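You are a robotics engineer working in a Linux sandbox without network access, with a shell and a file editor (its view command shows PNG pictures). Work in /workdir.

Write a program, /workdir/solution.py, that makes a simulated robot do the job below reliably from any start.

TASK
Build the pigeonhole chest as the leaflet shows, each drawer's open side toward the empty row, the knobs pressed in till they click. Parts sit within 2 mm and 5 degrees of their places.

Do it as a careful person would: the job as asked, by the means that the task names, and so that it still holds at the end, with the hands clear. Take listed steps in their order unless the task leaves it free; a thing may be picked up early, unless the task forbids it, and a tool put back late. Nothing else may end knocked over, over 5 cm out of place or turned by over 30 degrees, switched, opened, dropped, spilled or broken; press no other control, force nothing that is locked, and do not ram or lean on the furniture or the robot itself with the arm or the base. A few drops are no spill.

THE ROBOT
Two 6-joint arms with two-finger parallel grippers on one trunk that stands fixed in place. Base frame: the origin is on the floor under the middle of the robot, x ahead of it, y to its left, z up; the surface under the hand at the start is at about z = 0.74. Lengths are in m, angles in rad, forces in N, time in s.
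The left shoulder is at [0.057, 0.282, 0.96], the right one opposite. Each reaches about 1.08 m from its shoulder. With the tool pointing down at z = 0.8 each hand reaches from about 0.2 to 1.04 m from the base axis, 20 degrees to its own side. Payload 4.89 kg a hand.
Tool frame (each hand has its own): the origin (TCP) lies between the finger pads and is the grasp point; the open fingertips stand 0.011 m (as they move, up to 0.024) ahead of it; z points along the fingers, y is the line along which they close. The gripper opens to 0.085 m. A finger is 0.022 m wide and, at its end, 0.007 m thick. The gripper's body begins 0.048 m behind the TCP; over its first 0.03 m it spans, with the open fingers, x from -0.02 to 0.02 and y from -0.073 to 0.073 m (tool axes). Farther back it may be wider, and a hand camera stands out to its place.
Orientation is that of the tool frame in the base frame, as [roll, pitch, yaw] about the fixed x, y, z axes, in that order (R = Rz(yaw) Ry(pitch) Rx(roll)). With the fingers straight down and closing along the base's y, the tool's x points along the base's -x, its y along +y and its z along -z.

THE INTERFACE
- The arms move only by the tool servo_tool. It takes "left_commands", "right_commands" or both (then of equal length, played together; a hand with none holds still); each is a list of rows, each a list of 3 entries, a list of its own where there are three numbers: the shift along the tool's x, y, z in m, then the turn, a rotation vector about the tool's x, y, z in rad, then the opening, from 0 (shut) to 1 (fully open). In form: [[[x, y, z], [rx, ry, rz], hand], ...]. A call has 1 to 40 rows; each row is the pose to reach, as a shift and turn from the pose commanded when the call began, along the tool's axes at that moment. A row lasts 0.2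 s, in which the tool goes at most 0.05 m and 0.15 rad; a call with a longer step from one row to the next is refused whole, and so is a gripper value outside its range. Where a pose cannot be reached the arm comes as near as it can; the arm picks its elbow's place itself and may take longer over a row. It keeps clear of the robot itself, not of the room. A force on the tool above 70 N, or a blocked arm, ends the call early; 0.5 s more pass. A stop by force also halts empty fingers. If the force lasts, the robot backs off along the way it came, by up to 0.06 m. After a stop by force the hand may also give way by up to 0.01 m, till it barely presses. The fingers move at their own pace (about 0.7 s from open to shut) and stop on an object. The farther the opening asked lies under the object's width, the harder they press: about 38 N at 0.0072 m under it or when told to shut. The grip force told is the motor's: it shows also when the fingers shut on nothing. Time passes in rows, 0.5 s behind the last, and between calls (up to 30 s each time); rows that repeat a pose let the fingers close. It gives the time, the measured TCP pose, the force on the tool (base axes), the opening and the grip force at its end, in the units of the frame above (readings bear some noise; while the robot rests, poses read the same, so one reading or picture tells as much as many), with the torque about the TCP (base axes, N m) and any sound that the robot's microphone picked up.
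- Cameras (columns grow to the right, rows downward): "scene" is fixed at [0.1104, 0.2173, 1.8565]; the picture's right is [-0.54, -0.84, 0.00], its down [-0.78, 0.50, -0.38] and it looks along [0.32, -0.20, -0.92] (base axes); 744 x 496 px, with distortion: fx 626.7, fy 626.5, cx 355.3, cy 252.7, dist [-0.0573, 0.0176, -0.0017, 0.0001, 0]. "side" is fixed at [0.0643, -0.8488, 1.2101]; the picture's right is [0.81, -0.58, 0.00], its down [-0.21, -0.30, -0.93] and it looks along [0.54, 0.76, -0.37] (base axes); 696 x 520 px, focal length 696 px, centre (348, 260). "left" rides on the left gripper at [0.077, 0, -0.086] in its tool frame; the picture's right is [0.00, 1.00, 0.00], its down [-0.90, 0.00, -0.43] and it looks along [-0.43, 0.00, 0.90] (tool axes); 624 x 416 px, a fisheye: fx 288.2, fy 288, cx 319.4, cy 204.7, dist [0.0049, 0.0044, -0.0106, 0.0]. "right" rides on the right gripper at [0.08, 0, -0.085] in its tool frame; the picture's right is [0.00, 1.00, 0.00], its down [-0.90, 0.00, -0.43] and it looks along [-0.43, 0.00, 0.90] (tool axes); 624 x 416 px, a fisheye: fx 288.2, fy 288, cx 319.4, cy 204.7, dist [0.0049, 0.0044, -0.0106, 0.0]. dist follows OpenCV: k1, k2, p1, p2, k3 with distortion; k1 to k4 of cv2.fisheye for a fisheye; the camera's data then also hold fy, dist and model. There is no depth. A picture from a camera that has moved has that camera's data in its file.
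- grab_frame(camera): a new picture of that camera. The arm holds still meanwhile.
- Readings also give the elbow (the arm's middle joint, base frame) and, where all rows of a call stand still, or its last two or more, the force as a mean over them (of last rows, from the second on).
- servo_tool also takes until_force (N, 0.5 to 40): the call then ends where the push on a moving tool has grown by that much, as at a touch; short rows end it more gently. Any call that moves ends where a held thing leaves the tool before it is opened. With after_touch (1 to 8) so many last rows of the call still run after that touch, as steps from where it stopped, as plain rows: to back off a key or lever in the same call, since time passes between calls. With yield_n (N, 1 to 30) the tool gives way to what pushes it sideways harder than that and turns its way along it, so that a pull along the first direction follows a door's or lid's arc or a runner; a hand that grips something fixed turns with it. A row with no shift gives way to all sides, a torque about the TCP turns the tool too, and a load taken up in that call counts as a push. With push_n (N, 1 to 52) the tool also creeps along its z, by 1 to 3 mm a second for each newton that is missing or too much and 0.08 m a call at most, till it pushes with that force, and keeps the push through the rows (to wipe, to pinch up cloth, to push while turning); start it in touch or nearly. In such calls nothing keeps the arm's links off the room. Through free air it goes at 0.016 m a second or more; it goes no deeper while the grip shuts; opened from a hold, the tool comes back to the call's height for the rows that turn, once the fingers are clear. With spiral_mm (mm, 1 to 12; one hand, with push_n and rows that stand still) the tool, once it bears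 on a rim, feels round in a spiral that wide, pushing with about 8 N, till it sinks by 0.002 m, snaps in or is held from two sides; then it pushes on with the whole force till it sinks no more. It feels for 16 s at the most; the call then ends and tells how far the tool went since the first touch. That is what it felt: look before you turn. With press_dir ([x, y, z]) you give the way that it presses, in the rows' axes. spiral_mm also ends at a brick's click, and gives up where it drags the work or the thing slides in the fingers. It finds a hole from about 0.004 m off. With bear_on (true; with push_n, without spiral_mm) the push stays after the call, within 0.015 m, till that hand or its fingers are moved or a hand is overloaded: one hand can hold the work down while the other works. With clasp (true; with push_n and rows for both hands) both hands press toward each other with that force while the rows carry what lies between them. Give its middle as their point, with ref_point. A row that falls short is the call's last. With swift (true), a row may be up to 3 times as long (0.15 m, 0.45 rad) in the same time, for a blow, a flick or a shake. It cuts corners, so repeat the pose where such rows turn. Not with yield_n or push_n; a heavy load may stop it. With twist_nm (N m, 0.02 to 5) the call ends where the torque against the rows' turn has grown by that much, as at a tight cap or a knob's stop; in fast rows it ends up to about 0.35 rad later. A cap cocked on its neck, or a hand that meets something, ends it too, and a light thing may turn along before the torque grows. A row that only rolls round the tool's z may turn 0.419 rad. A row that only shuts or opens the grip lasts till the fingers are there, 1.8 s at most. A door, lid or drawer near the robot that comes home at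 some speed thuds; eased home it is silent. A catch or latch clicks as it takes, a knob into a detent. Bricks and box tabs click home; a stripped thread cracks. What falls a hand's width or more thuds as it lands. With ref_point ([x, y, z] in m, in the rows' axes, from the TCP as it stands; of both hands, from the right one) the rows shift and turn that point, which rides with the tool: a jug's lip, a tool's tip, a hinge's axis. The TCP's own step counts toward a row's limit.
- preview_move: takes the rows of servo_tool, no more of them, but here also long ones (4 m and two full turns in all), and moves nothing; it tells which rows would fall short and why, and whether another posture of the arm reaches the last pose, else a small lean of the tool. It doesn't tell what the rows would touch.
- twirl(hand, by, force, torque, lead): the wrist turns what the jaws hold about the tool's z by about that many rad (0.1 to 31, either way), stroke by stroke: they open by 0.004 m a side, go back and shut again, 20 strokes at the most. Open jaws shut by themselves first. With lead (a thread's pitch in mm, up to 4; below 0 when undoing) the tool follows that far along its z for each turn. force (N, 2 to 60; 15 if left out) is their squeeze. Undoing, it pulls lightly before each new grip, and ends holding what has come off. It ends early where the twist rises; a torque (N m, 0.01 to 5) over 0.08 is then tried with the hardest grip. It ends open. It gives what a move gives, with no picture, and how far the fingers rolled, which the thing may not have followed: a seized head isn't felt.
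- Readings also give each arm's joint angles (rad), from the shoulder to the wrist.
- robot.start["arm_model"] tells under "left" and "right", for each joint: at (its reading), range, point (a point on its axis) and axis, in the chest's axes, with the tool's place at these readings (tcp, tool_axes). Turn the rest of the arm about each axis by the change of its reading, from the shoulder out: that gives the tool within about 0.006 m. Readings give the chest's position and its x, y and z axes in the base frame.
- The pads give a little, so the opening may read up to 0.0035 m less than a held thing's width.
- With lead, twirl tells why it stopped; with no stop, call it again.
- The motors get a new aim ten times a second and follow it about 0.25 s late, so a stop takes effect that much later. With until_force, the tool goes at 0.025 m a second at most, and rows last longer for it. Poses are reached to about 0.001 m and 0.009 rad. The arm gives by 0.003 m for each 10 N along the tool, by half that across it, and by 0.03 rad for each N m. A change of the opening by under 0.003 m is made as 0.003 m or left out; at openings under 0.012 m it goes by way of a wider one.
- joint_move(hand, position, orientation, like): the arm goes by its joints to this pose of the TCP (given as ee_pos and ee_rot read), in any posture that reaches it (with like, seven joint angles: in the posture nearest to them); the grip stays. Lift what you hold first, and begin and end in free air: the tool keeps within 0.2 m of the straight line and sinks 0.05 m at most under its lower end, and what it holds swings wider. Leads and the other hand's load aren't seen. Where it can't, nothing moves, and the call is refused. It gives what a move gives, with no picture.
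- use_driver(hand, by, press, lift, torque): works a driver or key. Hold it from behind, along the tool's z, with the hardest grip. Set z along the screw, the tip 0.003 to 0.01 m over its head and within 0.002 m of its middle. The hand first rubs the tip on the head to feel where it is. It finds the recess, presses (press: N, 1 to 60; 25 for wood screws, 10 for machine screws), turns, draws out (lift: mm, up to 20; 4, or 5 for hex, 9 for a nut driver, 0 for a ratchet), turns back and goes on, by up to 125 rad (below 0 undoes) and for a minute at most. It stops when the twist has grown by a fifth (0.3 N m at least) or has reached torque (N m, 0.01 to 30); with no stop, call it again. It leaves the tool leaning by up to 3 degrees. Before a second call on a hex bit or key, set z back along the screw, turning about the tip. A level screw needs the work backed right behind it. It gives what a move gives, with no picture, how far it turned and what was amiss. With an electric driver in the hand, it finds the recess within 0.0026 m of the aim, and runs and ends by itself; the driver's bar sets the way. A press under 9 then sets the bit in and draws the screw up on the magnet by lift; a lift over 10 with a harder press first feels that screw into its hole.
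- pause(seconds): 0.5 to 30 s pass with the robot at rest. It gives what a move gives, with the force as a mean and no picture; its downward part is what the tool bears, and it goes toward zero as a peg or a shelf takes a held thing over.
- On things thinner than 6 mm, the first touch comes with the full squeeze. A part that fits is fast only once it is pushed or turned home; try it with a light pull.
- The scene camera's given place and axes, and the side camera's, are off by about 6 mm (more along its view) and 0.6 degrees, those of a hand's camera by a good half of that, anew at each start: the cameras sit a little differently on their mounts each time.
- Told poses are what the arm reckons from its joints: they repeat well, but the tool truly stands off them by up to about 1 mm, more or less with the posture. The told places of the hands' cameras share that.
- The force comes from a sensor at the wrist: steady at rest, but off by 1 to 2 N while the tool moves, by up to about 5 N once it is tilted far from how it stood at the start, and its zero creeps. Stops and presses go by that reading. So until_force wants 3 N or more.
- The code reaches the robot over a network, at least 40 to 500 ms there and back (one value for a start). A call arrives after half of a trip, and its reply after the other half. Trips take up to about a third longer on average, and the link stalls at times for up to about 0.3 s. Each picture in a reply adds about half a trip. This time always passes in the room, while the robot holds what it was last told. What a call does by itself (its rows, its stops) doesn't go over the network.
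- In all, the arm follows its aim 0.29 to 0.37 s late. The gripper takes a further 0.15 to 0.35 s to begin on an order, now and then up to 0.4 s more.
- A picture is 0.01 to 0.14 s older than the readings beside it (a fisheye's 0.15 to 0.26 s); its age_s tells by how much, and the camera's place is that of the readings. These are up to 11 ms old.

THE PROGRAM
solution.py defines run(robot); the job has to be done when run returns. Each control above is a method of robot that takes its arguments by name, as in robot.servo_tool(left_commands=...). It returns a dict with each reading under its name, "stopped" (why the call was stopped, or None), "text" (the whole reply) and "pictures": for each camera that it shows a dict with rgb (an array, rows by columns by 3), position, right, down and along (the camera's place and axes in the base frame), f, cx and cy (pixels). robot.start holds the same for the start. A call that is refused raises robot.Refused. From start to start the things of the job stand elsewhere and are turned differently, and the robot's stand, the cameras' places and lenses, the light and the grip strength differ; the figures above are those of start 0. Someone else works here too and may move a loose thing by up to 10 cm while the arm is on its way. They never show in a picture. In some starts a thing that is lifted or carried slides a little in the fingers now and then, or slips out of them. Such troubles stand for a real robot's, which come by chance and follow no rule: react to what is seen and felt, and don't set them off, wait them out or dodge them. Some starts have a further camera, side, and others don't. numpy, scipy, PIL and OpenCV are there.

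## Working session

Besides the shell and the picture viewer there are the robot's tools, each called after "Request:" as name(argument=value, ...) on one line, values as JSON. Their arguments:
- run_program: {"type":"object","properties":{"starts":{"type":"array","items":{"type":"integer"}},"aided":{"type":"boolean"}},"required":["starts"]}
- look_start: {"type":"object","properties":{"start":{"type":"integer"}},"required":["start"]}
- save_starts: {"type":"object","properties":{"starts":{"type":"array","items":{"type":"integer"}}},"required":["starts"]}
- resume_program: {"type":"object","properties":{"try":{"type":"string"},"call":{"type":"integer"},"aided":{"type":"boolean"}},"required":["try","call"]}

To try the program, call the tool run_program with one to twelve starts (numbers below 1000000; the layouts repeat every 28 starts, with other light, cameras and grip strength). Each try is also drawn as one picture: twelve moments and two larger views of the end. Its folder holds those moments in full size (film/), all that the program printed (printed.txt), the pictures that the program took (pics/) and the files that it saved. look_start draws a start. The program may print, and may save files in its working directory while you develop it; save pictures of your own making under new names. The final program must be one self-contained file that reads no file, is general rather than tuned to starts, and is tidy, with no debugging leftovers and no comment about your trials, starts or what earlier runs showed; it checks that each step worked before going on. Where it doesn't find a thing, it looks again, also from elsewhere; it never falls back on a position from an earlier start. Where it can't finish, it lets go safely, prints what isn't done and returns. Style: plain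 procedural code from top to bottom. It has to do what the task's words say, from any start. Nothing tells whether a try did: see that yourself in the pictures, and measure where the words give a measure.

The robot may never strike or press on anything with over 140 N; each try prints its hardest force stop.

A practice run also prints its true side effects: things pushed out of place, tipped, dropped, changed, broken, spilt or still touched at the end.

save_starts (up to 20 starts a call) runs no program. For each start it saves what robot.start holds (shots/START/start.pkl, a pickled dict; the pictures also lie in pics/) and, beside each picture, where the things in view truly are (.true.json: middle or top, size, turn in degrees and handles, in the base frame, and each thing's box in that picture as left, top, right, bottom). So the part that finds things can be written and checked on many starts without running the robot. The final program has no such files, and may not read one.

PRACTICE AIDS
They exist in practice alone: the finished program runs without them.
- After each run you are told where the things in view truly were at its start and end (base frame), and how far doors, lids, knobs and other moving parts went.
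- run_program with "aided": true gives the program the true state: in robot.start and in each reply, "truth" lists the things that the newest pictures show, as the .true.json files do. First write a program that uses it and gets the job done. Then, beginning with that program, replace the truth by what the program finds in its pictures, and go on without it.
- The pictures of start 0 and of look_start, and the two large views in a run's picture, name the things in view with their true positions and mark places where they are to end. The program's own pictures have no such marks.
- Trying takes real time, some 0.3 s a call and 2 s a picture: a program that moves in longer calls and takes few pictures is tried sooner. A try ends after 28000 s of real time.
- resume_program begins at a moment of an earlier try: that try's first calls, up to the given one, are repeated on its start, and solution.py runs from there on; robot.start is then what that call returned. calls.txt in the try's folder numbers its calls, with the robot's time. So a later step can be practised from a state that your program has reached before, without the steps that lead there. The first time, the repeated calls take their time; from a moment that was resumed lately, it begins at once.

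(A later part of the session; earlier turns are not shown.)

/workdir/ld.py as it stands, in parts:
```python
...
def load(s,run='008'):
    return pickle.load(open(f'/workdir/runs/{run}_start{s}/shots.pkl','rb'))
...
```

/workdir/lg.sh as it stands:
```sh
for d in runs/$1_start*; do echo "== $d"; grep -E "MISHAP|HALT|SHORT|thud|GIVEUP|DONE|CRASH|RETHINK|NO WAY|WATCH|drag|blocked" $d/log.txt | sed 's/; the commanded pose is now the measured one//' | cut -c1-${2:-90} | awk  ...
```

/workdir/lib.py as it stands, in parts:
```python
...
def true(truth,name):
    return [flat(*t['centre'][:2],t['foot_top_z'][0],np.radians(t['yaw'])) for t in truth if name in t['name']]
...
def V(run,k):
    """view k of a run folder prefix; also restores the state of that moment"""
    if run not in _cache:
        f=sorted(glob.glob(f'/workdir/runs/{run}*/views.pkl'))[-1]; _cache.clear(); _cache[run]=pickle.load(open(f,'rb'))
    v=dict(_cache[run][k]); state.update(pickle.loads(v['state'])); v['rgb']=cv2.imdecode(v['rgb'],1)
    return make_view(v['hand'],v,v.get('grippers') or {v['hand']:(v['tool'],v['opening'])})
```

```bash
cd /workdir; sh lg.sh 022 120; grep -c snap runs/022_start*/log.txt | tr '\n' ' '
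```

```text
== runs/022_start140
 494 v74 MISHAP the fingers did not close on the part
 607 v84 drag left [-0.00 0.00 0.03 2.22 2.22 -0.00] [0.0 25.0 0.0 -0.0 -0.0 -50.0]
1678 v215 DONE
== runs/022_start141
1391 v177 RETHINK
1497 v186 DONE
== runs/022_start142
 491 v59 WATCH 0.04 0.3
1074 v133 MISHAP the part is not where it was
1620 v183 DONE
== runs/022_start143
 378 v47 drag right [-0.00 -0.00 0.03 -2.22 2.22 0.00] [23.1 -9.6 0.0 0.0 -0.0 50.0]
 473 v56 drag right [-0.00 0.00 0.03 2.22 2.22 -0.00] [-55.4 23.0 0.0 0.0 -0.0 -120.0]
1279 v147 MISHAP the part is not where it was
1652 v185 DONE
== runs/022_start144
 468 v56 drag left [-0.00 0.00 0.03 2.22 2.22 -0.00] [-9.6 23.1 0.0 0.0 -0.0 -50.0]
1601 v181 DONE
== runs/022_start145
1806 v237 DONE
== runs/022_start146
1078 v137 MISHAP the part is not where it was
1282 v156 MISHAP the knob has turned in the fingers
1421 v167 RETHINK
     (+3)
1677 v191 HALT  stopped in row 22 (left hand): the held thing left the tool
1682 v191 MISHAP the part slipped out of the fingers
1793 v201 DONE
== runs/022_start147
1377 v156 HALT  stopped in row 19 (left hand): the held thing left the tool
1377 v156 SOUND ['heard: thud']
1381 v156 MISHAP the part slipped out of the fingers
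1649 v177 DONE
== runs/022_start148
 532 v65 WATCH 0 0.3
1667 v187 DONE
== runs/022_start149
 591 v65 MISHAP the part is not where it was
1798 v192 DONE
== runs/022_start150
 439 v52 MISHAP something is in the way
1714 v183 DONE
== runs/022_start151
1555 v183 DONE
runs/022_start140/log.txt:12 runs/022_start141/log.txt:12 runs/022_start142/log.txt:12 runs/022_start143/log.txt:12 runs/022_start144/log.txt:12 runs/022_start145/log.txt:12 runs/022_start146/log.txt:12 runs/022_start147/log.txt:12 runs/022_start148/log.txt:12 runs/022_start149/log.txt:12 runs/022_start150/log.txt:12 runs/022_start151/log.txt:12 
```

View /workdir/runs/022_start147/film.png

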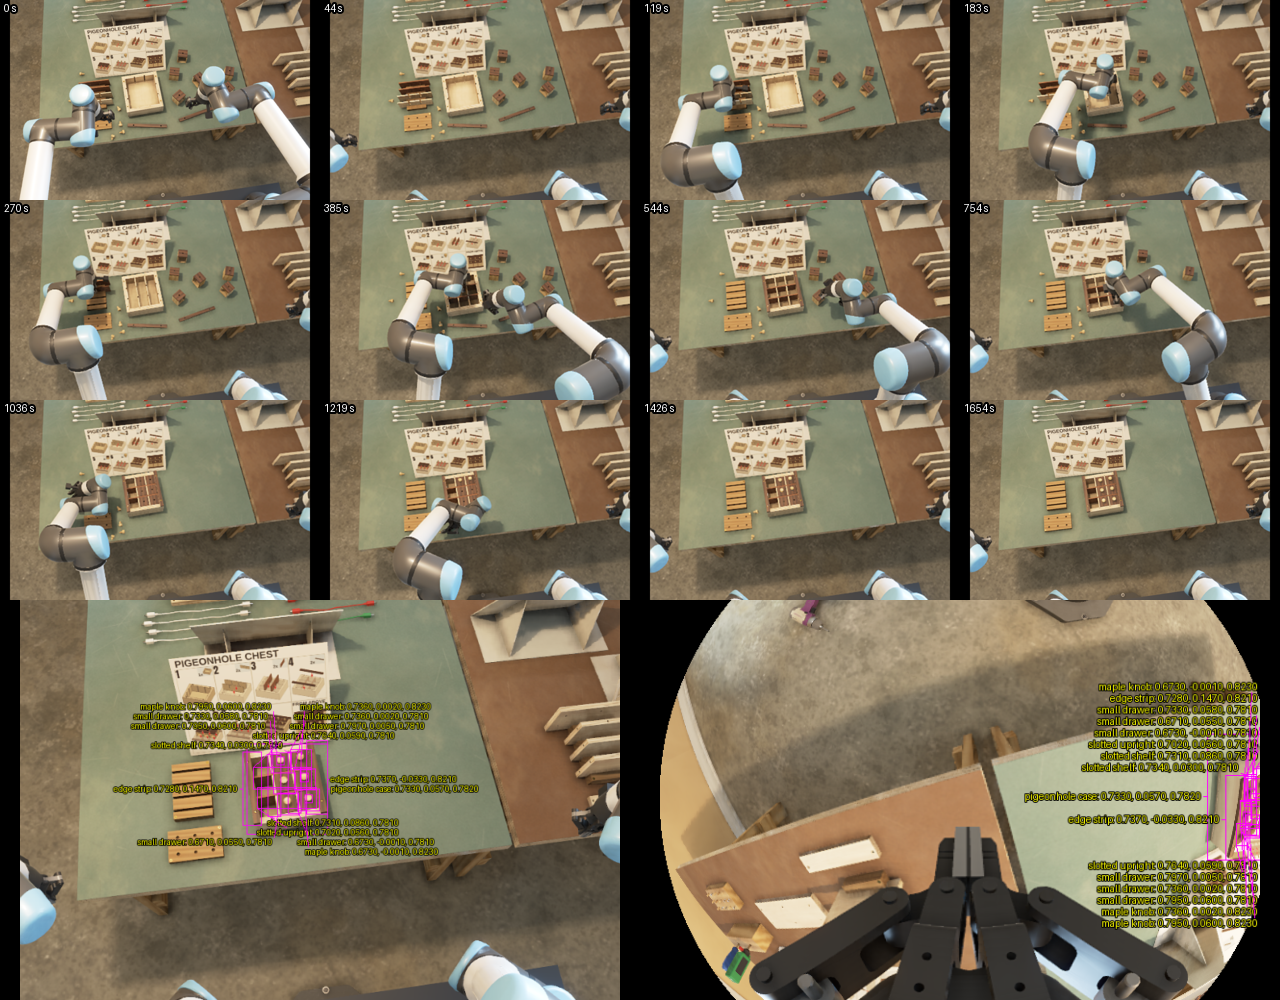

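```bash
cd /workdir && python - <<'E'
import json,glob
out={}
for f in glob.glob('shots/*/pics/*scene*.true.json')+glob.glob('shots/*/*scene*.true.json'):
    s=int(f.split('/')[1]); d=json.load(open(f)); d=d if isinstance(d,list) else d.get('things',d)
    for t in d:
        if 'case' in t['name']: out[s%28]=round(t['yaw'])
print(sorted(out.items()))
E
sed -n '/^ 4[0-9][0-9]\|^ 5[0-9][0-9]\|^ 60[0-9]/p' runs/022_start140/log.txt | cut -c1-150 | grep -v "case\|in hand" | head -50; echo; sed -n '/^ 4[2-9][0-9]/p' runs/022_start150/log.txt | cut -c1-150| grep -v "case\|in hand"|head -20
```

```text
[(0, -89), (1, -90), (2, -90), (3, -90), (4, -173), (5, -90), (6, -90), (7, -177), (8, -90), (9, -83), (10, -93), (11, -96), (12, -89), (13, -90), (14, -98), (15, -90), (16, 84), (17, 8), (18, 178), (19, -90), (20, -89), (21, -82), (22, -90), (23, -87), (24, 82), (25, -73), (26, -77), (27, -92)]
 406 v66 PRESSED upright 0 -0.963 
 408 v66 PLAN upright left [0.68 0.32 0.75 -0.00 -0.00 -1.57] [0.00 -0.00 0.06 -3.14 0.00 0.00]
 415 v67 hover upright 0.7772 0.7772 1 [-0.1 -0.4 -0.0 -0.0 0.3 -0.2]
 422 v67 closed 0.0059 28.3 [-0.20 -0.10 0.20]
 434 v69 off [0.7 0.6 33.9 4.8 1.1 1.3]
 437 v71 off [-0.1 -0.2 -0.4 -2.3 5.1 1.7]
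 450 v73 OFF upright [-0.4 0.2 62.1 1.0 -8.1 -2.0] 0.5438
 458 v73 down upright 0.8685 [-0.40 0.10 1.20]
 477 v73 PRESSED upright 0 -0.763 
 479 v73 PLAN strip left [0.44 -0.30 0.74 -0.00 -0.00 -1.55] [-0.00 0.00 0.03 0.00 3.14 0.00]
 484 v74 hover strip 0.9322 0.9322 1 [-0.6 -0.5 0.1 -0.0 -0.4 -13.5]
 491 v74 closed 0 23.7 [-0.50 -0.20 0.50]
 494 v74 MISHAP the fingers did not close on the part
 515 v77 stock strip 2 0.94(450,85) 0.73(364,-254) 0.45(595,-550)
 515 v77 stock drawer 6 0.97(718,-412) 0.96(537,-315) 0.86(445,-122) 0.86(673,-123) 0.83(547,-129) 0.78(636,-280)
 515 v77 stock knob 6 1.00(394,225) 0.99(505,433) 0.97(385,357) 0.96(439,490) 0.84(379,168) 0.79(510,216)
 515 v77 PLAN strip left [0.36 -0.25 0.74 -0.00 -0.00 -1.50] [-0.00 0.00 0.03 0.00 3.14 0.00]
 550 v78 hover strip 0.9726 0.9726 1 [-0.1 -0.8 0.1 -0.0 -0.4 -13.6]
 557 v78 closed 0.0181 29.5 [-0.60 0.40 1.20]
 569 v80 off [0.1 1.7 18.2 -1.1 3.8 3.8]
 571 v82 off [-0.3 0.2 0.2 6.9 4.8 -4.5]
 584 v84 OFF strip [-0.4 0.2 0.9 4.2 -0.1 -5.9] 0.8154
 586 v84 down strip 1.085 [-1.00 0.50 1.30]
 605 v84 PRESSED strip 0 -0.363 
 607 v84 drag left [-0.00 0.00 0.03 2.22 2.22 -0.00] [0.0 25.0 0.0 -0.0 -0.0 -50.0]

 420 v51 PRESSED upright 0 -0.463 
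 422 v51 PLAN strip right [0.50 0.10 0.74 -0.00 -0.00 1.13] [-0.00 0.00 0.03 0.00 3.14 0.00]
 434 v52 hover strip 0.8901 0.8901 1 [-0.7 0.0 -0.0 -0.0 0.1 -1.3]
 439 v52 MISHAP something is in the way
 457 v55 stock strip 2 0.77(506,-258) 0.73(520,160) 0.48(435,238) 0.46(739,318)
 457 v55 stock drawer 6 0.97(851,-286) 0.95(588,-223) 0.94(665,-107) 0.87(709,-247) 0.86(758,-378) 0.76(861,-204)
 457 v55 stock knob 6 0.99(783,490) 0.97(522,473) 0.97(614,307) 0.78(618,256) 0.77(832,360) 0.67(462,309)
 457 v55 PLAN strip right [0.52 0.16 0.74 -0.00 -0.00 1.12] [-0.05 0.00 0.03 0.00 3.14 0.00]
 492 v56 hover strip 0.8907 0.8907 1 [-0.1 0.1 0.0 -0.0 -0.3 -4.5]
 499 v56 closed 0.018 33.5 [1.20 -0.30 0.40]
```

```bash
cd /workdir && awk '$1>1040' runs/022_start146/log.txt | cut -c1-170 | grep -v " case\|PRESSED\|pushed\|SOUND\| down" | head -90
```

```text
1067 v136 relocate knob left [0.42 0.12 0.75 -0.25 0.18 1.85] [0.00 -0.00 0.02 -3.14 0.00 0.00] [0.54 0.45 0.75 -0.00 -0.00 -2.09]
1078 v137 hover knob 0.09916 0 1 [-1.0 1.2 0.0 0.0 1.8 -65.3]
1078 v137 MISHAP the part is not where it was
1091 v140 stock knob 5 0.88(404,277) 0.83(446,370) 0.80(520,331) 0.71(501,148) 0.67(655,141)
1091 v140 relocate knob left [0.40 0.28 0.75 0.27 0.19 -2.17] [0.01 -0.00 0.02 -2.79 1.44 0.00] [0.54 0.45 0.75 -0.00 -0.00 -2.09]
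1124 v141 hover knob 0.4448 0.7174 1 [2.8 0.7 -0.5 25.0 -267.7 70.7]
1131 v141 closed 0.0209 41 [0.30 0.00 -0.40]
1148 v142 stock knob 5 0.83(446,370) 0.81(528,452) 0.71(501,148) 0.70(522,328) 0.67(655,141)
1148 v142 PLAN knob left [0.53 0.45 0.75 0.00 0.00 -2.60] [-0.01 0.00 0.02 2.85 -0.00 1.32]
1154 v143 hover knob 0.5467 0.7995 1 [0.6 -0.5 0.4 4.1 268.1 30.9]
1161 v143 closed 0.0201 41.8 [1.00 2.80 0.00]
1175 v145   in hand 0.4646 [0.7 0.1 -1.0 -23.2 -46.7 10.9 -1.1] [116, 49]
1175 v145   in hand 0.512 [0.7 0.1 -1.0 -20.8 -54.3 8.9 -1.0] [115, 50]
1175 v145 off [-0.0 0.8 17.6 20.3 -57.2 1.0]
1177 v147   in hand 0.5774 [0.0 -0.1 -0.2 -7.2 -12.8 3.0 -1.2] [109, 46]
1177 v147 off [0.5 -0.2 -0.1 7.3 -11.4 1.1]
1190 v149   in hand 0.4619 [0.2 0.0 0.1 6.0 28.5 -2.2 -1.0] [94, 34]
1190 v149 OFF knob [-0.3 0.1 0.6 1.5 16.7 0.8] 0.4619
1217 v149 relocate knob left [0.45 0.37 0.75 0.35 0.09 -2.54] [0.01 -0.00 0.02 2.72 1.57 -0.00] [0.45 0.48 0.75 -0.00 -0.00 -2.62]
1228 v150 hover knob 0.381 0.7726 1 [0.2 -1.2 -1.0 -18.0 -265.3 58.1]
1235 v150 closed 0.03 41.9 [0.80 0.20 0.20]
1252 v151 stock knob 4 0.78(449,483) 0.71(501,148) 0.70(523,330) 0.67(655,141)
1252 v151 PLAN knob left [0.45 0.48 0.75 0.35 0.10 -2.60] [-0.01 0.00 0.02 2.85 -0.00 1.32]
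1258 v152 hover knob 0.4417 0.8134 1 [1.0 -0.2 -0.7 4.3 -261.8 0.8]
1264 v152 closed 0.0201 41.9 [1.00 2.80 0.40]
1279 v154   in hand 0.4438 [-0.1 0.0 0.1 -3.2 -18.2 2.6 -0.8] [113, 53]
1279 v154 off [-0.6 -1.5 17.9 4.9 -22.7 -4.4]
1282 v156   in hand 0.299 [-0.3 -0.0 0.1 -1.1 -17.1 1.0 -0.6] [113, 51]
1282 v156 MISHAP the knob has turned in the fingers
1319 v159 stock knob 4 0.81(523,330) 0.79(447,478) 0.71(501,148) 0.61(655,141) 0.38(419,604)
1319 v159 PLAN knob left [0.45 0.48 0.75 0.00 0.00 -2.68] [-0.01 0.00 0.02 2.85 -0.00 1.32]
1348 v160 hover knob 0.5281 0.7363 1 [0.8 -0.1 0.3 -4.3 268.4 -32.1]
1355 v160 closed 0.0201 41.8 [0.90 2.50 -0.30]
1370 v162   in hand 0.3931 [0.9 0.0 -0.7 -7.5 -31.7 3.8 -0.7] [109, 48]
1370 v162 off [0.1 1.0 17.2 7.4 -32.3 4.3]
1372 v164   in hand 0.4249 [0.3 0.0 -0.8 2.2 -33.4 -1.3 -1.4] [109, 46]
1372 v164 off [-0.3 -0.1 -0.3 -3.7 -30.8 -2.7]
1385 v166   in hand 0.4698 [-0.2 0.1 0.6 -0.6 24.8 0.3 -1.2] [98, 34]
1385 v166   in hand 0.5138 [-0.2 0.1 0.6 -2.9 23.4 0.2 -0.9] [97, 34]
1385 v166 OFF knob [-0.3 0.4 0.7 -1.0 -9.9 -2.0] 0.5138
1412 v166 relocate knob left [0.52 0.33 0.75 0.25 0.18 -1.82] [0.01 -0.00 0.02 -2.50 1.90 0.00] [0.54 0.45 0.75 -0.00 -0.00 -2.09]
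1421 v167 hover knob 0.502 0.8747 1 [-0.2 -0.5 -0.6 14.3 -267.6 -142.0]
1421 v167 RETHINK
1421 v167 relocate knob left [0.52 0.33 0.75 -0.00 -0.00 -1.98] [0.01 0.00 0.02 -2.63 1.72 0.00] [0.54 0.45 0.75 -0.00 -0.00 -2.09]
1428 v168 hover knob 0.4113 0.8105 1 [0.7 -0.3 0.3 16.1 270.4 120.3]
1428 v168 RETHINK
1428 v168 relocate knob left [0.52 0.33 0.75 0.27 0.16 -1.84] [0.01 0.00 0.02 -2.52 1.87 0.00] [0.54 0.45 0.75 -0.00 -0.00 -2.09]
1435 v169 hover knob 0.4683 0.881 1 [-0.2 0.1 -0.3 -15.5 -271.2 -124.8]
1435 v169 RETHINK
1435 v169 relocate knob left [0.52 0.33 0.75 -0.00 -0.00 -1.98] [0.01 0.00 0.02 -2.63 1.72 0.00] [0.54 0.45 0.75 -0.00 -0.00 -2.09]
1441 v170 hover knob 0.5348 0.9075 1 [0.1 0.1 0.3 16.1 270.5 119.7]
1441 v170 RETHINK
1441 v170 relocate knob left [0.52 0.33 0.75 0.27 0.16 -1.85] [0.01 0.00 0.02 -2.53 1.87 0.00] [0.54 0.45 0.75 -0.00 -0.00 -2.09]
1448 v171 hover knob 0.4817 0.889 1 [-0.0 -0.0 0.0 -30.6 0.8 5.2]
1455 v171 closed 0.03 41.5 [0.70 0.40 -0.10]
1471 v172 stock knob 3 0.80(532,453) 0.71(501,148) 0.61(655,141)
1471 v172 PLAN knob left [0.53 0.45 0.75 0.24 0.20 -1.81] [-0.01 0.00 0.02 2.85 -0.00 1.32]
1477 v173 hover knob 0.4945 0.7912 1 [1.0 -0.6 -0.1 9.7 -0.3 35.5]
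1484 v173 closed 0.0201 42.5 [-1.70 4.40 -0.70]
1500 v175   in hand 0.5987 [0.1 0.1 -0.7 -23.0 -73.0 9.2 -1.5] [109, 50]
1500 v175 off [-0.0 -1.1 17.8 26.9 -74.6 -6.0]
1502 v177   in hand 0.468 [0.3 -0.0 -0.3 1.6 16.5 -0.5 -1.0] [108, 46]
1502 v177   in hand 0.5341 [0.4 -0.0 -0.2 2.0 30.8 -0.1 -0.3] [108, 46]
1502 v177 off [-1.1 -0.5 0.3 -4.5 32.2 -6.3]
1504 v179   in hand 0.5103 [-0.1 0.0 0.0 -0.1 -11.3 0.0 -0.9] [108, 46]
1504 v179   in hand 0.5975 [-0.1 0.0 0.2 -0.1 1.7 0.1 -0.3] [108, 46]
1504 v179 off [-0.5 -0.4 -0.6 0.9 7.5 1.8]
1517 v181   in hand 0.5895 [-0.8 0.0 1.1 -2.9 -0.4 1.2 -0.4] [97, 35]
1517 v181 OFF knob [-0.2 1.2 0.5 2.4 3.6 26.3] 0.5895
1543 v181 relocate knob left [0.50 0.15 0.75 -0.11 0.25 0.47] [0.01 0.01 0.02 2.22 2.22 -0.00] [0.54 0.45 0.75 -0.00 -0.00 -2.09]
1554 v182 hover knob 0.4933 0.7068 1 [2.6 -1.5 -0.8 44.5 5.3 -49.2]
1561 v182 closed 0.0293 42.3 [0.80 0.00 0.10]
1588 v183 stock knob 2 0.82(542,449) 0.61(655,141)
1588 v183 PLAN knob left [0.54 0.45 0.75 0.27 0.16 -2.01] [-0.01 0.00 0.02 2.85 -0.00 1.32]
1594 v184 hover knob 0.3712 0.8104 1 [0.7 -0.6 -0.6 -1.8 -260.6 -62.7]
1600 v184 closed 0.0198 41.4 [-0.50 3.50 -0.60]
1616 v186   in hand 0.5146 [0.6 0.0 1.2 -2.0 -45.3 1.3 -0.7] [109, 54]
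1616 v186 off [2.2 -0.4 16.5 1.0 -43.4 -24.7]
1618 v188   in hand 0.461 [0.0 -0.0 -0.3 -1.5 -21.6 1.2 -1.3] [109, 50]
1618 v188 off [0.4 0.1 0.2 4.2 -27.4 -1.2]
1631 v190   in hand 0.5628 [0.4 0.1 -0.0 1.8 36.5 -1.3 -0.4] [94, 36]
1631 v190 OFF knob [-0.4 0.2 1.3 1.9 14.5 -0.3] 0.5628
1659 v190 relocate knob left [0.65 0.14 0.75 -0.00 0.00 0.24] [0.01 -0.00 0.02 2.47 1.94 -0.00] [0.84 0.33 0.75 0.00 0.00 -0.52]
1669 v191 hover knob 0.5198 0.9119 1 [0.9 -1.1 -0.0 0.1 2.5 -83.6]
1676 v191 closed 0.03 41.8 [0.60 0.50 -0.70]
1677 v191 HALT  stopped in row 22 (left hand): the held thing left the tool; the commanded pose is now the measured one
1682 v191 MISHAP the part slipped out of the fingers
1698 v194 stock knob 1 0.74(841,334)
1698 v194 PLAN knob left [0.84 0.33 0.75 0.00 0.00 -0.74] [-0.01 0.00 0.02 2.85 -0.00 1.32]
1725 v195 hover knob 0.4556 0.8235 1 [2.8 -1.6 -0.3 -0.0 3.3 15.0]
```

```bash
cd /workdir && ls runs/021_start130 runs/021_start130/film runs/018_start129 | head -50; python - <<'E'
import cv2,numpy as np
ims=[cv2.imread(f'runs/{r}/film.png')[600:,:640] for r in ('018_start128','018_start129','021_start130','021_start136')]
cv2.imwrite('v/a.png',np.vstack([np.hstack(ims[:2]),np.hstack(ims[2:])]))
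E
```

```text
runs/018_start129:
calls.txt
film
film.png
log.txt
pics
printed.txt
solution.py
views.pkl

runs/021_start130:
calls.txt
film
film.png
log.txt
pics
printed.txt
solution.py
views.pkl

runs/021_start130/film:
00_0s.png
01_45s.png
02_120s.png
03_205s.png
04_296s.png
05_425s.png
06_591s.png
07_825s.png
08_1077s.png
09_1353s.png
10_1583s.png
11_1836s.png
```

View /workdir/v/a.png

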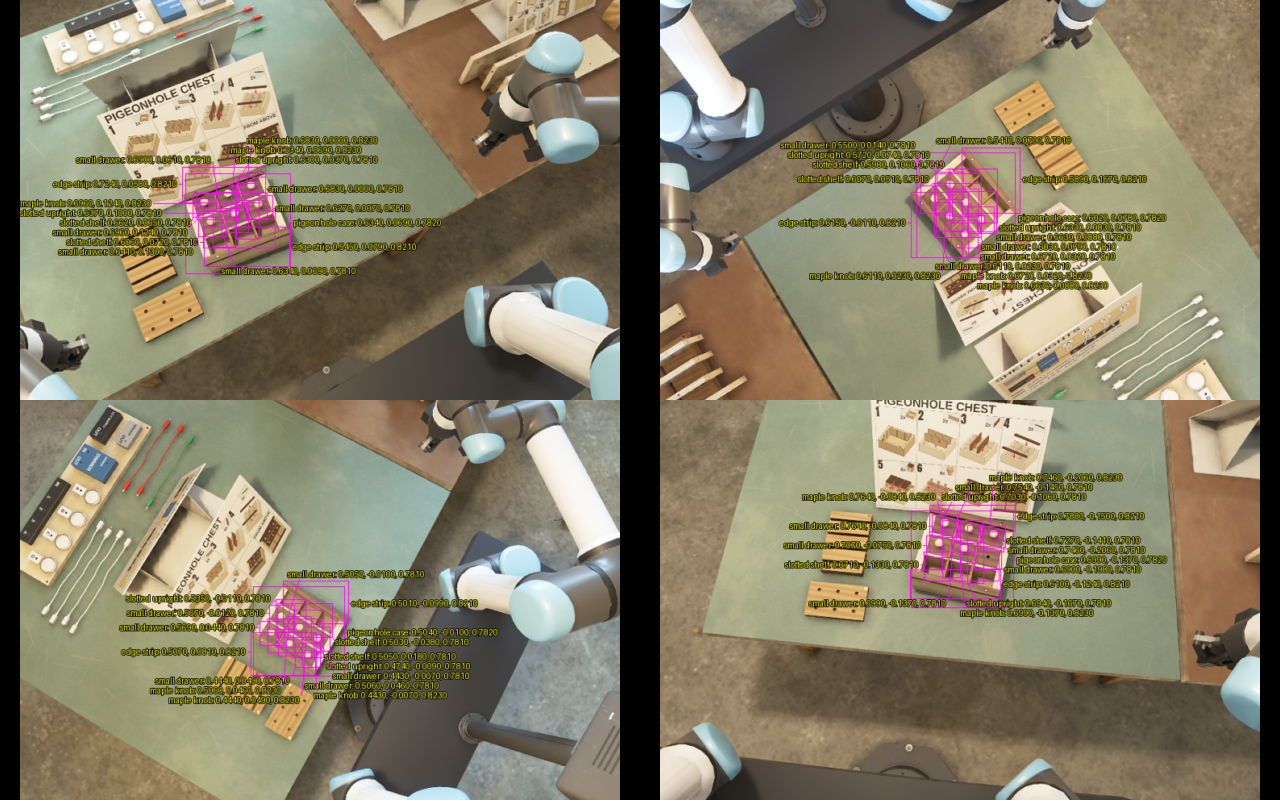

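```bash
cd /workdir && ls v | head -50; python - <<'E'
from lib import *
ims=[]
for k in (1,2,3,4):
    v=V('018_start129',k); ims.append(v['rgb'][...,::-1])
cv2.imwrite('v/a.png',np.vstack([np.hstack(ims[:2]),np.hstack(ims[2:])]))
E
```

```text
a.png
b.png
c.png
d.png
m0.png
m1.png
m2.png
m3.png
m4.png
m5.png
m6.png
p1.txt
p2.txt
```

View /workdir/v/a.png

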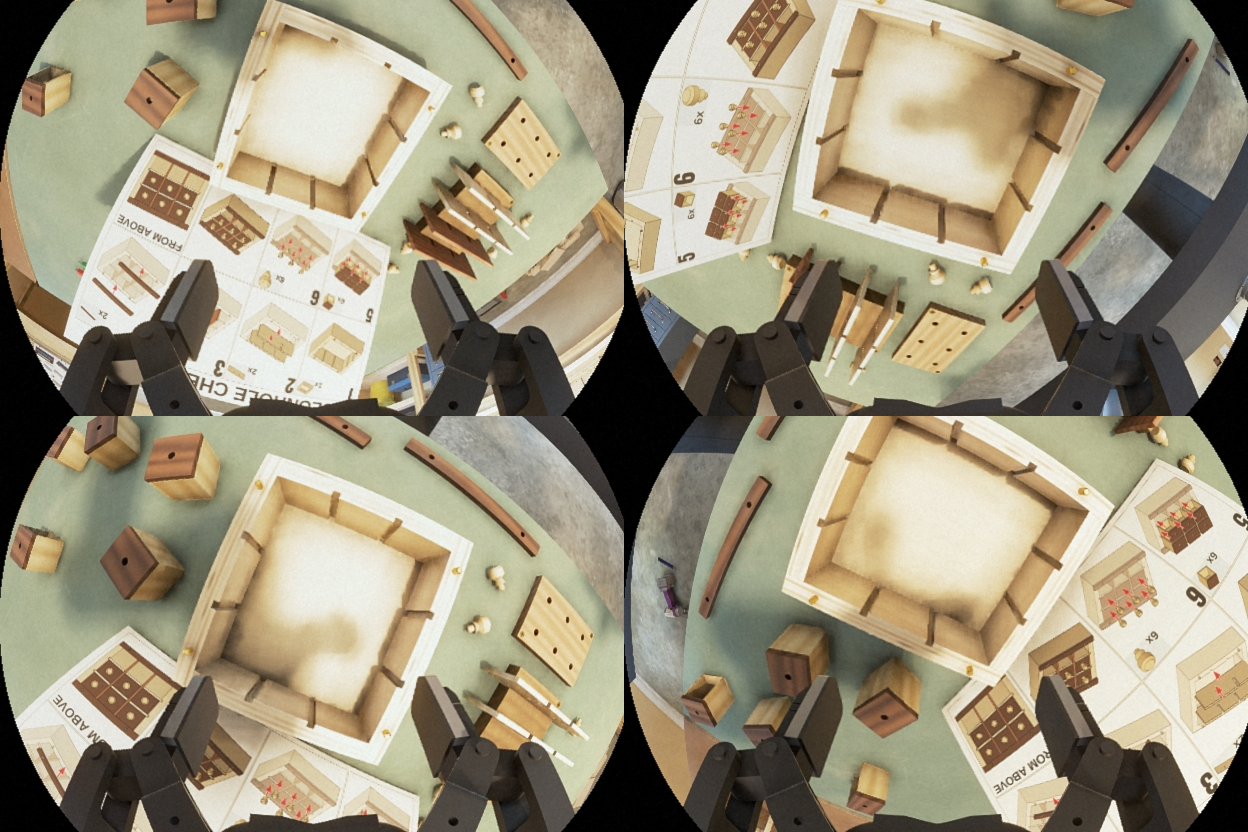

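```bash
cd /workdir && awk '$1>1340 && $1<1440' runs/022_start147/log.txt | cut -c1-170 | grep -v " case\|PRESSED\|pushed\| down" | head -30; for r in 022_start146 022_start147 021_start136 021_start132; do echo == $r; grep "in hand" runs/$r/log.txt | tr -d '[]' | awk '{if (($6>3||$6<-3||$8>3||$8<-3||$10>150||$10<-150)) print}' | head -8; done; grep -n "1377\.\|137[0-9]\." runs/022_start147/calls.txt | cut -c1-200 | head
```

```text
1351 v155 SOUND ['heard: snap']
1358 v155 relocate knob left [0.67 0.19 0.75 -0.06 0.26 0.35] [0.01 -0.00 0.02 2.54 1.85 -0.00] [0.66 0.51 0.75 -0.00 -0.00 -2.09]
1368 v156 hover knob 0.5813 0.8393 1 [0.4 0.8 -0.5 4.0 -263.3 95.3]
1375 v156 closed 0.03 42.2 [1.40 -0.30 -0.30]
1377 v156 HALT  stopped in row 19 (left hand): the held thing left the tool; the commanded pose is now the measured one
1377 v156 SOUND ['heard: thud']
1381 v156 MISHAP the part slipped out of the fingers
1394 v159 stock knob 2 1.00(656,211) 0.78(519,243)
1394 v159 relocate knob right [0.66 0.21 0.75 -0.19 0.22 1.50] [0.00 0.00 0.02 0.00 3.14 0.00] [0.78 -0.15 0.75 0.00 0.00 0.52]
1433 v160 hover knob 0.7624 0.7105 1 [-0.4 0.1 0.1 -11.3 6.6 -9.8]
== 022_start146
== 022_start147
 139 v20   in hand 0.5348 -0.6 0.1 5.9 -3.8 1.9 -0.3 -11.1 168, 267
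 791 v89   in hand 0.7105 0.6 0.3 5.7 0.9 29.2 0.9 -0.6 96, 103
== 021_start136
 213 v27   in hand 0.255 0.2 -0.1 3.1 0.1 -36.3 1.0 -19.3 146, 197
 213 v27   in hand 0.5176 0.3 -0.1 6.2 -0.9 5.0 1.1 -16.3 159, 197
== 021_start132
 201 v27   in hand 0.4797 0.7 0.1 30.0 -0.7 1.8 -3.0 -11.7 189, 277
 614 v77   in hand 0.4997 -0.0 -0.5 7.3 0.1 39.3 5.3 -0.4 96, 93
507:507 1371.0 s servo_tool
508:508 1373.5 s servo_tool
509:509 1375.4 s servo_tool
510:510 1377.0 s servo_tool
```

```bash
cd /workdir && cat > t32.py <<'E'
import re,glob,numpy as np
from scipy.spatial.transform import Rotation as R
rows=[]
for f in sorted(glob.glob('runs/0[12]*_start*/log.txt')):
    L=open(f).read().split('\n')
    for i,l in enumerate(L):
        if 'relocate knob' in l:
            g=[list(map(float,x.split())) for x in re.findall(r'\[([^\]]*)\]',l)]
            M=R.from_rotvec(g[1][3:]).as_matrix(); yaw=np.degrees(np.arctan2(-M[0,1],M[1,1])); lean=np.degrees(np.arccos(-M[2,2]))
            out=None;w=None;land=None
            for m in L[i+1:i+8]:
                if 'closed' in m: w=float(m.split()[3])*1000
                if 'RETHINK' in m: out='re';break
                if 'MISHAP' in m: out=m.partition('MISHAP')[2];break
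                if 'stock' in m:
                    P=np.array([list(map(float,x)) for x in re.findall(r'\((-?\d+),(-?\d+)\)',m)]); land=np.linalg.norm(P-1000*np.array(g[2][:2]),axis=1).min() if len(P) else -1; out='ok';break
            if w is not None: rows.append((abs((yaw+90)%180-90),lean,w,out,land,f[5:17],l.split()[0]))
for r in sorted(rows): print('%3.0f lean %2.0f w %.1f %s %s %s %s'%(*r[:4],'%.0f'%r[4] if r[4] is not None else '-',*r[5:]))
E
python t32.py | awk '{printf "%s | ", $0; if(NR%2==0)print ""}'
```

```text
  0 lean  0 w 19.5 ok 1 021_start131 1652 |   0 lean  0 w 19.5 ok 1 022_start142 1400 | 
  0 lean  0 w 19.5 ok 1 018_start129 1493 |   0 lean  0 w 19.5 ok 1 021_start127 1421 | 
  0 lean  0 w 19.5 ok 1 021_start127 1922 |   0 lean  0 w 19.5 ok 2 021_start127 2031 | 
  0 lean  0 w 19.5 ok 4 018_start123 1528 |   0 lean  0 w 19.5 ok 5 022_start151 1310 | 
  0 lean  0 w 19.5 ok 7 021_start136 1361 |   0 lean  0 w 19.6 ok 0 018_start130 1542 | 
  0 lean  0 w 19.6 ok 1 018_start118 1133 |   0 lean  0 w 19.6 ok 1 016_start91/ 1167 | 
  0 lean  0 w 19.6 ok 1 022_start145 1346 |   0 lean  0 w 19.6 ok 1 022_start147 1539 | 
  0 lean  0 w 19.6 ok 2 021_start121 1160 |   0 lean  0 w 19.6 ok 2 022_start148 1548 | 
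  0 lean  0 w 19.6 ok 2 022_start147 1394 |   0 lean  0 w 19.6 ok 2 022_start149 1311 | 
  0 lean  0 w 19.6 ok 3 022_start148 1425 |   0 lean  0 w 19.6 ok 3 016_start85/ 1270 | 
  0 lean  0 w 19.6 ok 3 021_start132 1172 |   0 lean  0 w 19.6 ok 3 022_start150 1156 | 
  0 lean  0 w 19.6 ok 4 016_start88/ 2103 |   0 lean  0 w 19.6 ok 4 022_start150 1486 | 
  0 lean  0 w 19.6 ok 6 022_start144 1255 |   0 lean  0 w 19.7 ok 4 021_start126 1524 | 
  0 lean  0 w 19.8 ok 2 018_start120 1420 |   0 lean  0 w 19.8 ok 2 022_start141 1270 | 
  0 lean  0 w 19.8 ok 5 018_start120 1305 |   0 lean  0 w 19.9 ok 0 022_start148 1308 | 
  0 lean  0 w 19.9 ok 3 018_start112 1587 |   0 lean  0 w 19.9 ok 3 016_start91/ 1274 | 
  0 lean  0 w 19.9 ok 3 021_start137 1468 |   0 lean  0 w 19.9 ok 4 018_start130 1256 | 
  0 lean  0 w 19.9 ok 4 021_start121 1484 |   0 lean  0 w 19.9 ok 4 021_start130 1567 | 
  0 lean  0 w 19.9 ok 7 018_start112 1442 |   0 lean  0 w 20.0 ok 1 021_start132 1665 | 
  0 lean  0 w 20.0 ok 2 022_start140 1560 |   0 lean  0 w 20.0 ok 4 016_start97/ 442 | 
  0 lean  0 w 20.0 ok 4 021_start132 1448 |   0 lean  0 w 20.0 ok 5 021_start135 1351 | 
  0 lean  0 w 20.0 ok 5 022_start144 1479 |   0 lean  0 w 20.0 ok 5 016_start88/ 1577 | 
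  0 lean  0 w 20.0 ok 6 022_start150 1377 |   0 lean  0 w 20.1 ok 4 022_start149 1681 | 
  0 lean  0 w 20.1 ok 4 018_start120 1186 |   0 lean  0 w 20.1 ok 4 018_start126 1553 | 
  0 lean  0 w 20.1 ok 4 021_start126 1412 |   0 lean  0 w 20.1 ok 5 018_start120 1558 | 
  0 lean  0 w 20.1 ok 58 018_start126 1372 |   0 lean  0 w 20.1 ok 128 018_start127 1244 | 
  0 lean 17 w 19.9 ok 4 018_start129 1747 |   0 lean 17 w 20.1 ok 4 018_start127 1568 | 
  0 lean 17 w 20.1 ok 4 021_start127 1598 |   9 lean  0 w 20.7 ok 1 016_start87/ 1431 | 
  9 lean  0 w 20.9 ok 2 022_start143 1298 |  13 lean  0 w 21.3 ok 2 018_start121 1333 | 
 16 lean  0 w 21.1 ok 1 021_start132 1322 |  17 lean  0 w 20.7 ok 0 018_start129 1619 | 
 19 lean  0 w 21.1 ok 4 021_start131 1540 |  21 lean  0 w 19.8 ok 4 021_start131 1427 | 
 22 lean  0 w 20.7 ok 4 018_start130 1373 |  27 lean  0 w 21.1 ok 6 016_start97/ 2176 | 
 30 lean  0 w 20.0 ok 11 016_start97/ 2384 |  30 lean  0 w 20.3 ok 6 022_start145 1599 | 
 30 lean 17 w 21.3 ok 4 021_start121 1267 |  31 lean  0 w 20.4 ok 13 021_start137 1122 | 
 33 lean  0 w 21.1  the part slipped out of the fingers - 021_start136 1480 |  36 lean  0 w 19.6 ok 3 021_start130 1353 | 
 38 lean  0 w 20.7 ok 3 021_start130 1716 |  40 lean 17 w 24.1 ok 4 022_start142 1294 | 
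 40 lean  0 w 23.5 ok 2 022_start143 1153 |  41 lean  0 w 24.4 ok 6 016_start87/ 1143 | 
 41 lean  0 w 20.8 ok 3 018_start114 1501 |  42 lean  0 w 20.7 ok 2 018_start130 1425 | 
 51 lean  0 w 19.5 ok 19 021_start127 1239 |  54 lean  0 w 20.5 ok 5 022_start151 1434 | 
 54 lean  0 w 20.8 ok 7 018_start123 1414 |  54 lean  0 w 20.8 ok 9 016_start88/ 1680 | 
 55 lean  0 w 20.9 ok 12 022_start146 1091 |  55 lean  0 w 21.6 ok 10 016_start85/ 1424 | 
 55 lean  0 w 22.4 ok 9 022_start141 1391 |  56 lean  0 w 21.1 ok 11 022_start144 1369 | 
 56 lean  0 w 20.4 ok 57 018_start127 1300 |  56 lean  0 w 24.5 ok 2 021_start135 1469 | 
 58 lean  0 w 29.5 ok 4 021_start137 1358 |  59 lean  0 w 21.3 ok 167 018_start118 1540 | 
 60 lean  0 w 19.6 ok 6 021_start134 1398 |  60 lean  0 w 29.5 ok 4 022_start143 1554 | 
 60 lean  0 w 29.6 ok 5 016_start87/ 1569 |  60 lean  0 w 30.0 ok 3 022_start146 1217 | 
 60 lean  0 w 30.0 ok 4 018_start118 1249 |  60 lean 17 w 20.6 ok 10 018_start121 1598 | 
 60 lean 17 w 20.7 ok 7 022_start149 1435 |  64 lean  0 w 30.0 ok 12 018_start127 1419 | 
 64 lean  0 w 29.7 ok 4 021_start139 1579 |  65 lean  0 w 29.7 ok 4 021_start127 1764 | 
 66 lean  0 w 29.7 ok 4 021_start139 1454 |  67 lean  0 w 29.7 ok 9 016_start97/ 490 | 
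 71 lean  0 w 30.0 ok 129 021_start127 1198 |  72 lean  0 w 30.0  the part slipped out of the fingers - 022_start147 1358 | 
 72 lean  0 w 30.0 ok 4 018_start127 1136 |  73 lean  0 w 30.4 ok 2 018_start121 1460 | 
 73 lean 17 w 30.4 ok 4 018_start128 1529 |  73 lean  0 w 30.0 ok 9 022_start146 1441 | 
 73 lean  0 w 30.0 ok 5 018_start114 1379 |  73 lean  0 w 29.9 ok 1 018_start126 1703 | 
 74 lean  0 w 30.0 ok 5 022_start142 1508 |  74 lean  0 w 30.1 ok 4 021_start139 1323 | 
 74 lean  0 w 30.5 ok 5 018_start118 1602 |  75 lean  0 w 29.9 ok 6 021_start126 1653 | 
 76 lean  0 w 29.7 ok 3 018_start118 1400 |  76 lean  0 w 30.0  the part slipped out of the fingers - 022_start146 1659 | 
 81 lean  0 w 29.6 ok 4 021_start134 1520 |  82 lean  0 w 30.5 ok 9 016_start105 1570 | 
 83 lean  0 w 29.9 ok 1 022_start150 1267 |  85 lean  0 w 28.8 ok 3 016_start97/ 642 | 
 86 lean  0 w 29.3 ok 4 022_start145 1457 |  90 lean 17 w 28.8 ok 6 016_start105 1824 | 
 90 lean 17 w 28.9 ok 2 021_start134 1291 |  90 lean 17 w 29.0 ok 12 016_start91/ 1414 | 
 90 lean 17 w 29.2 ok -1 018_start124 1339 |  90 lean  0 w 28.7 ok 2 022_start149 1546 | 
 90 lean  0 w 28.7 ok 4 021_start121 1369 |  90 lean  0 w 28.8 ok 3 022_start143 1430 | 
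 90 lean  0 w 28.8 ok 3 022_start150 1597 |  90 lean  0 w 28.8 ok 5 021_start135 1245 | 
 90 lean  0 w 28.9 ok 2 021_start134 1185 |  90 lean  0 w 28.9 ok 3 021_start134 1076 | 
 90 lean  0 w 28.9 ok 4 016_start87/ 1284 |  90 lean  0 w 28.9 ok 8 021_start132 1558 | 
 90 lean  0 w 29.0 ok 2 018_start121 1716 |  90 lean  0 w 29.1 ok 3 016_start105 1910 | 
 90 lean  0 w 29.2 ok 2 018_start114 1181 |  90 lean  0 w 29.3 ok 2 022_start146 1543 | 
 90 lean  0 w 29.5 ok 2 021_start137 1240 |  90 lean  0 w 29.7 ok 2 022_start142 1184 | 
 90 lean  0 w 29.7 ok 7 018_start128 1668 |  90 lean  0 w 30.0 ok 3 021_start136 1234 | 
 90 lean  0 w 30.4 ok 0 021_start131 1309 |  90 lean  0 w 30.4 ok 1 016_start97/ 2224 | 
```

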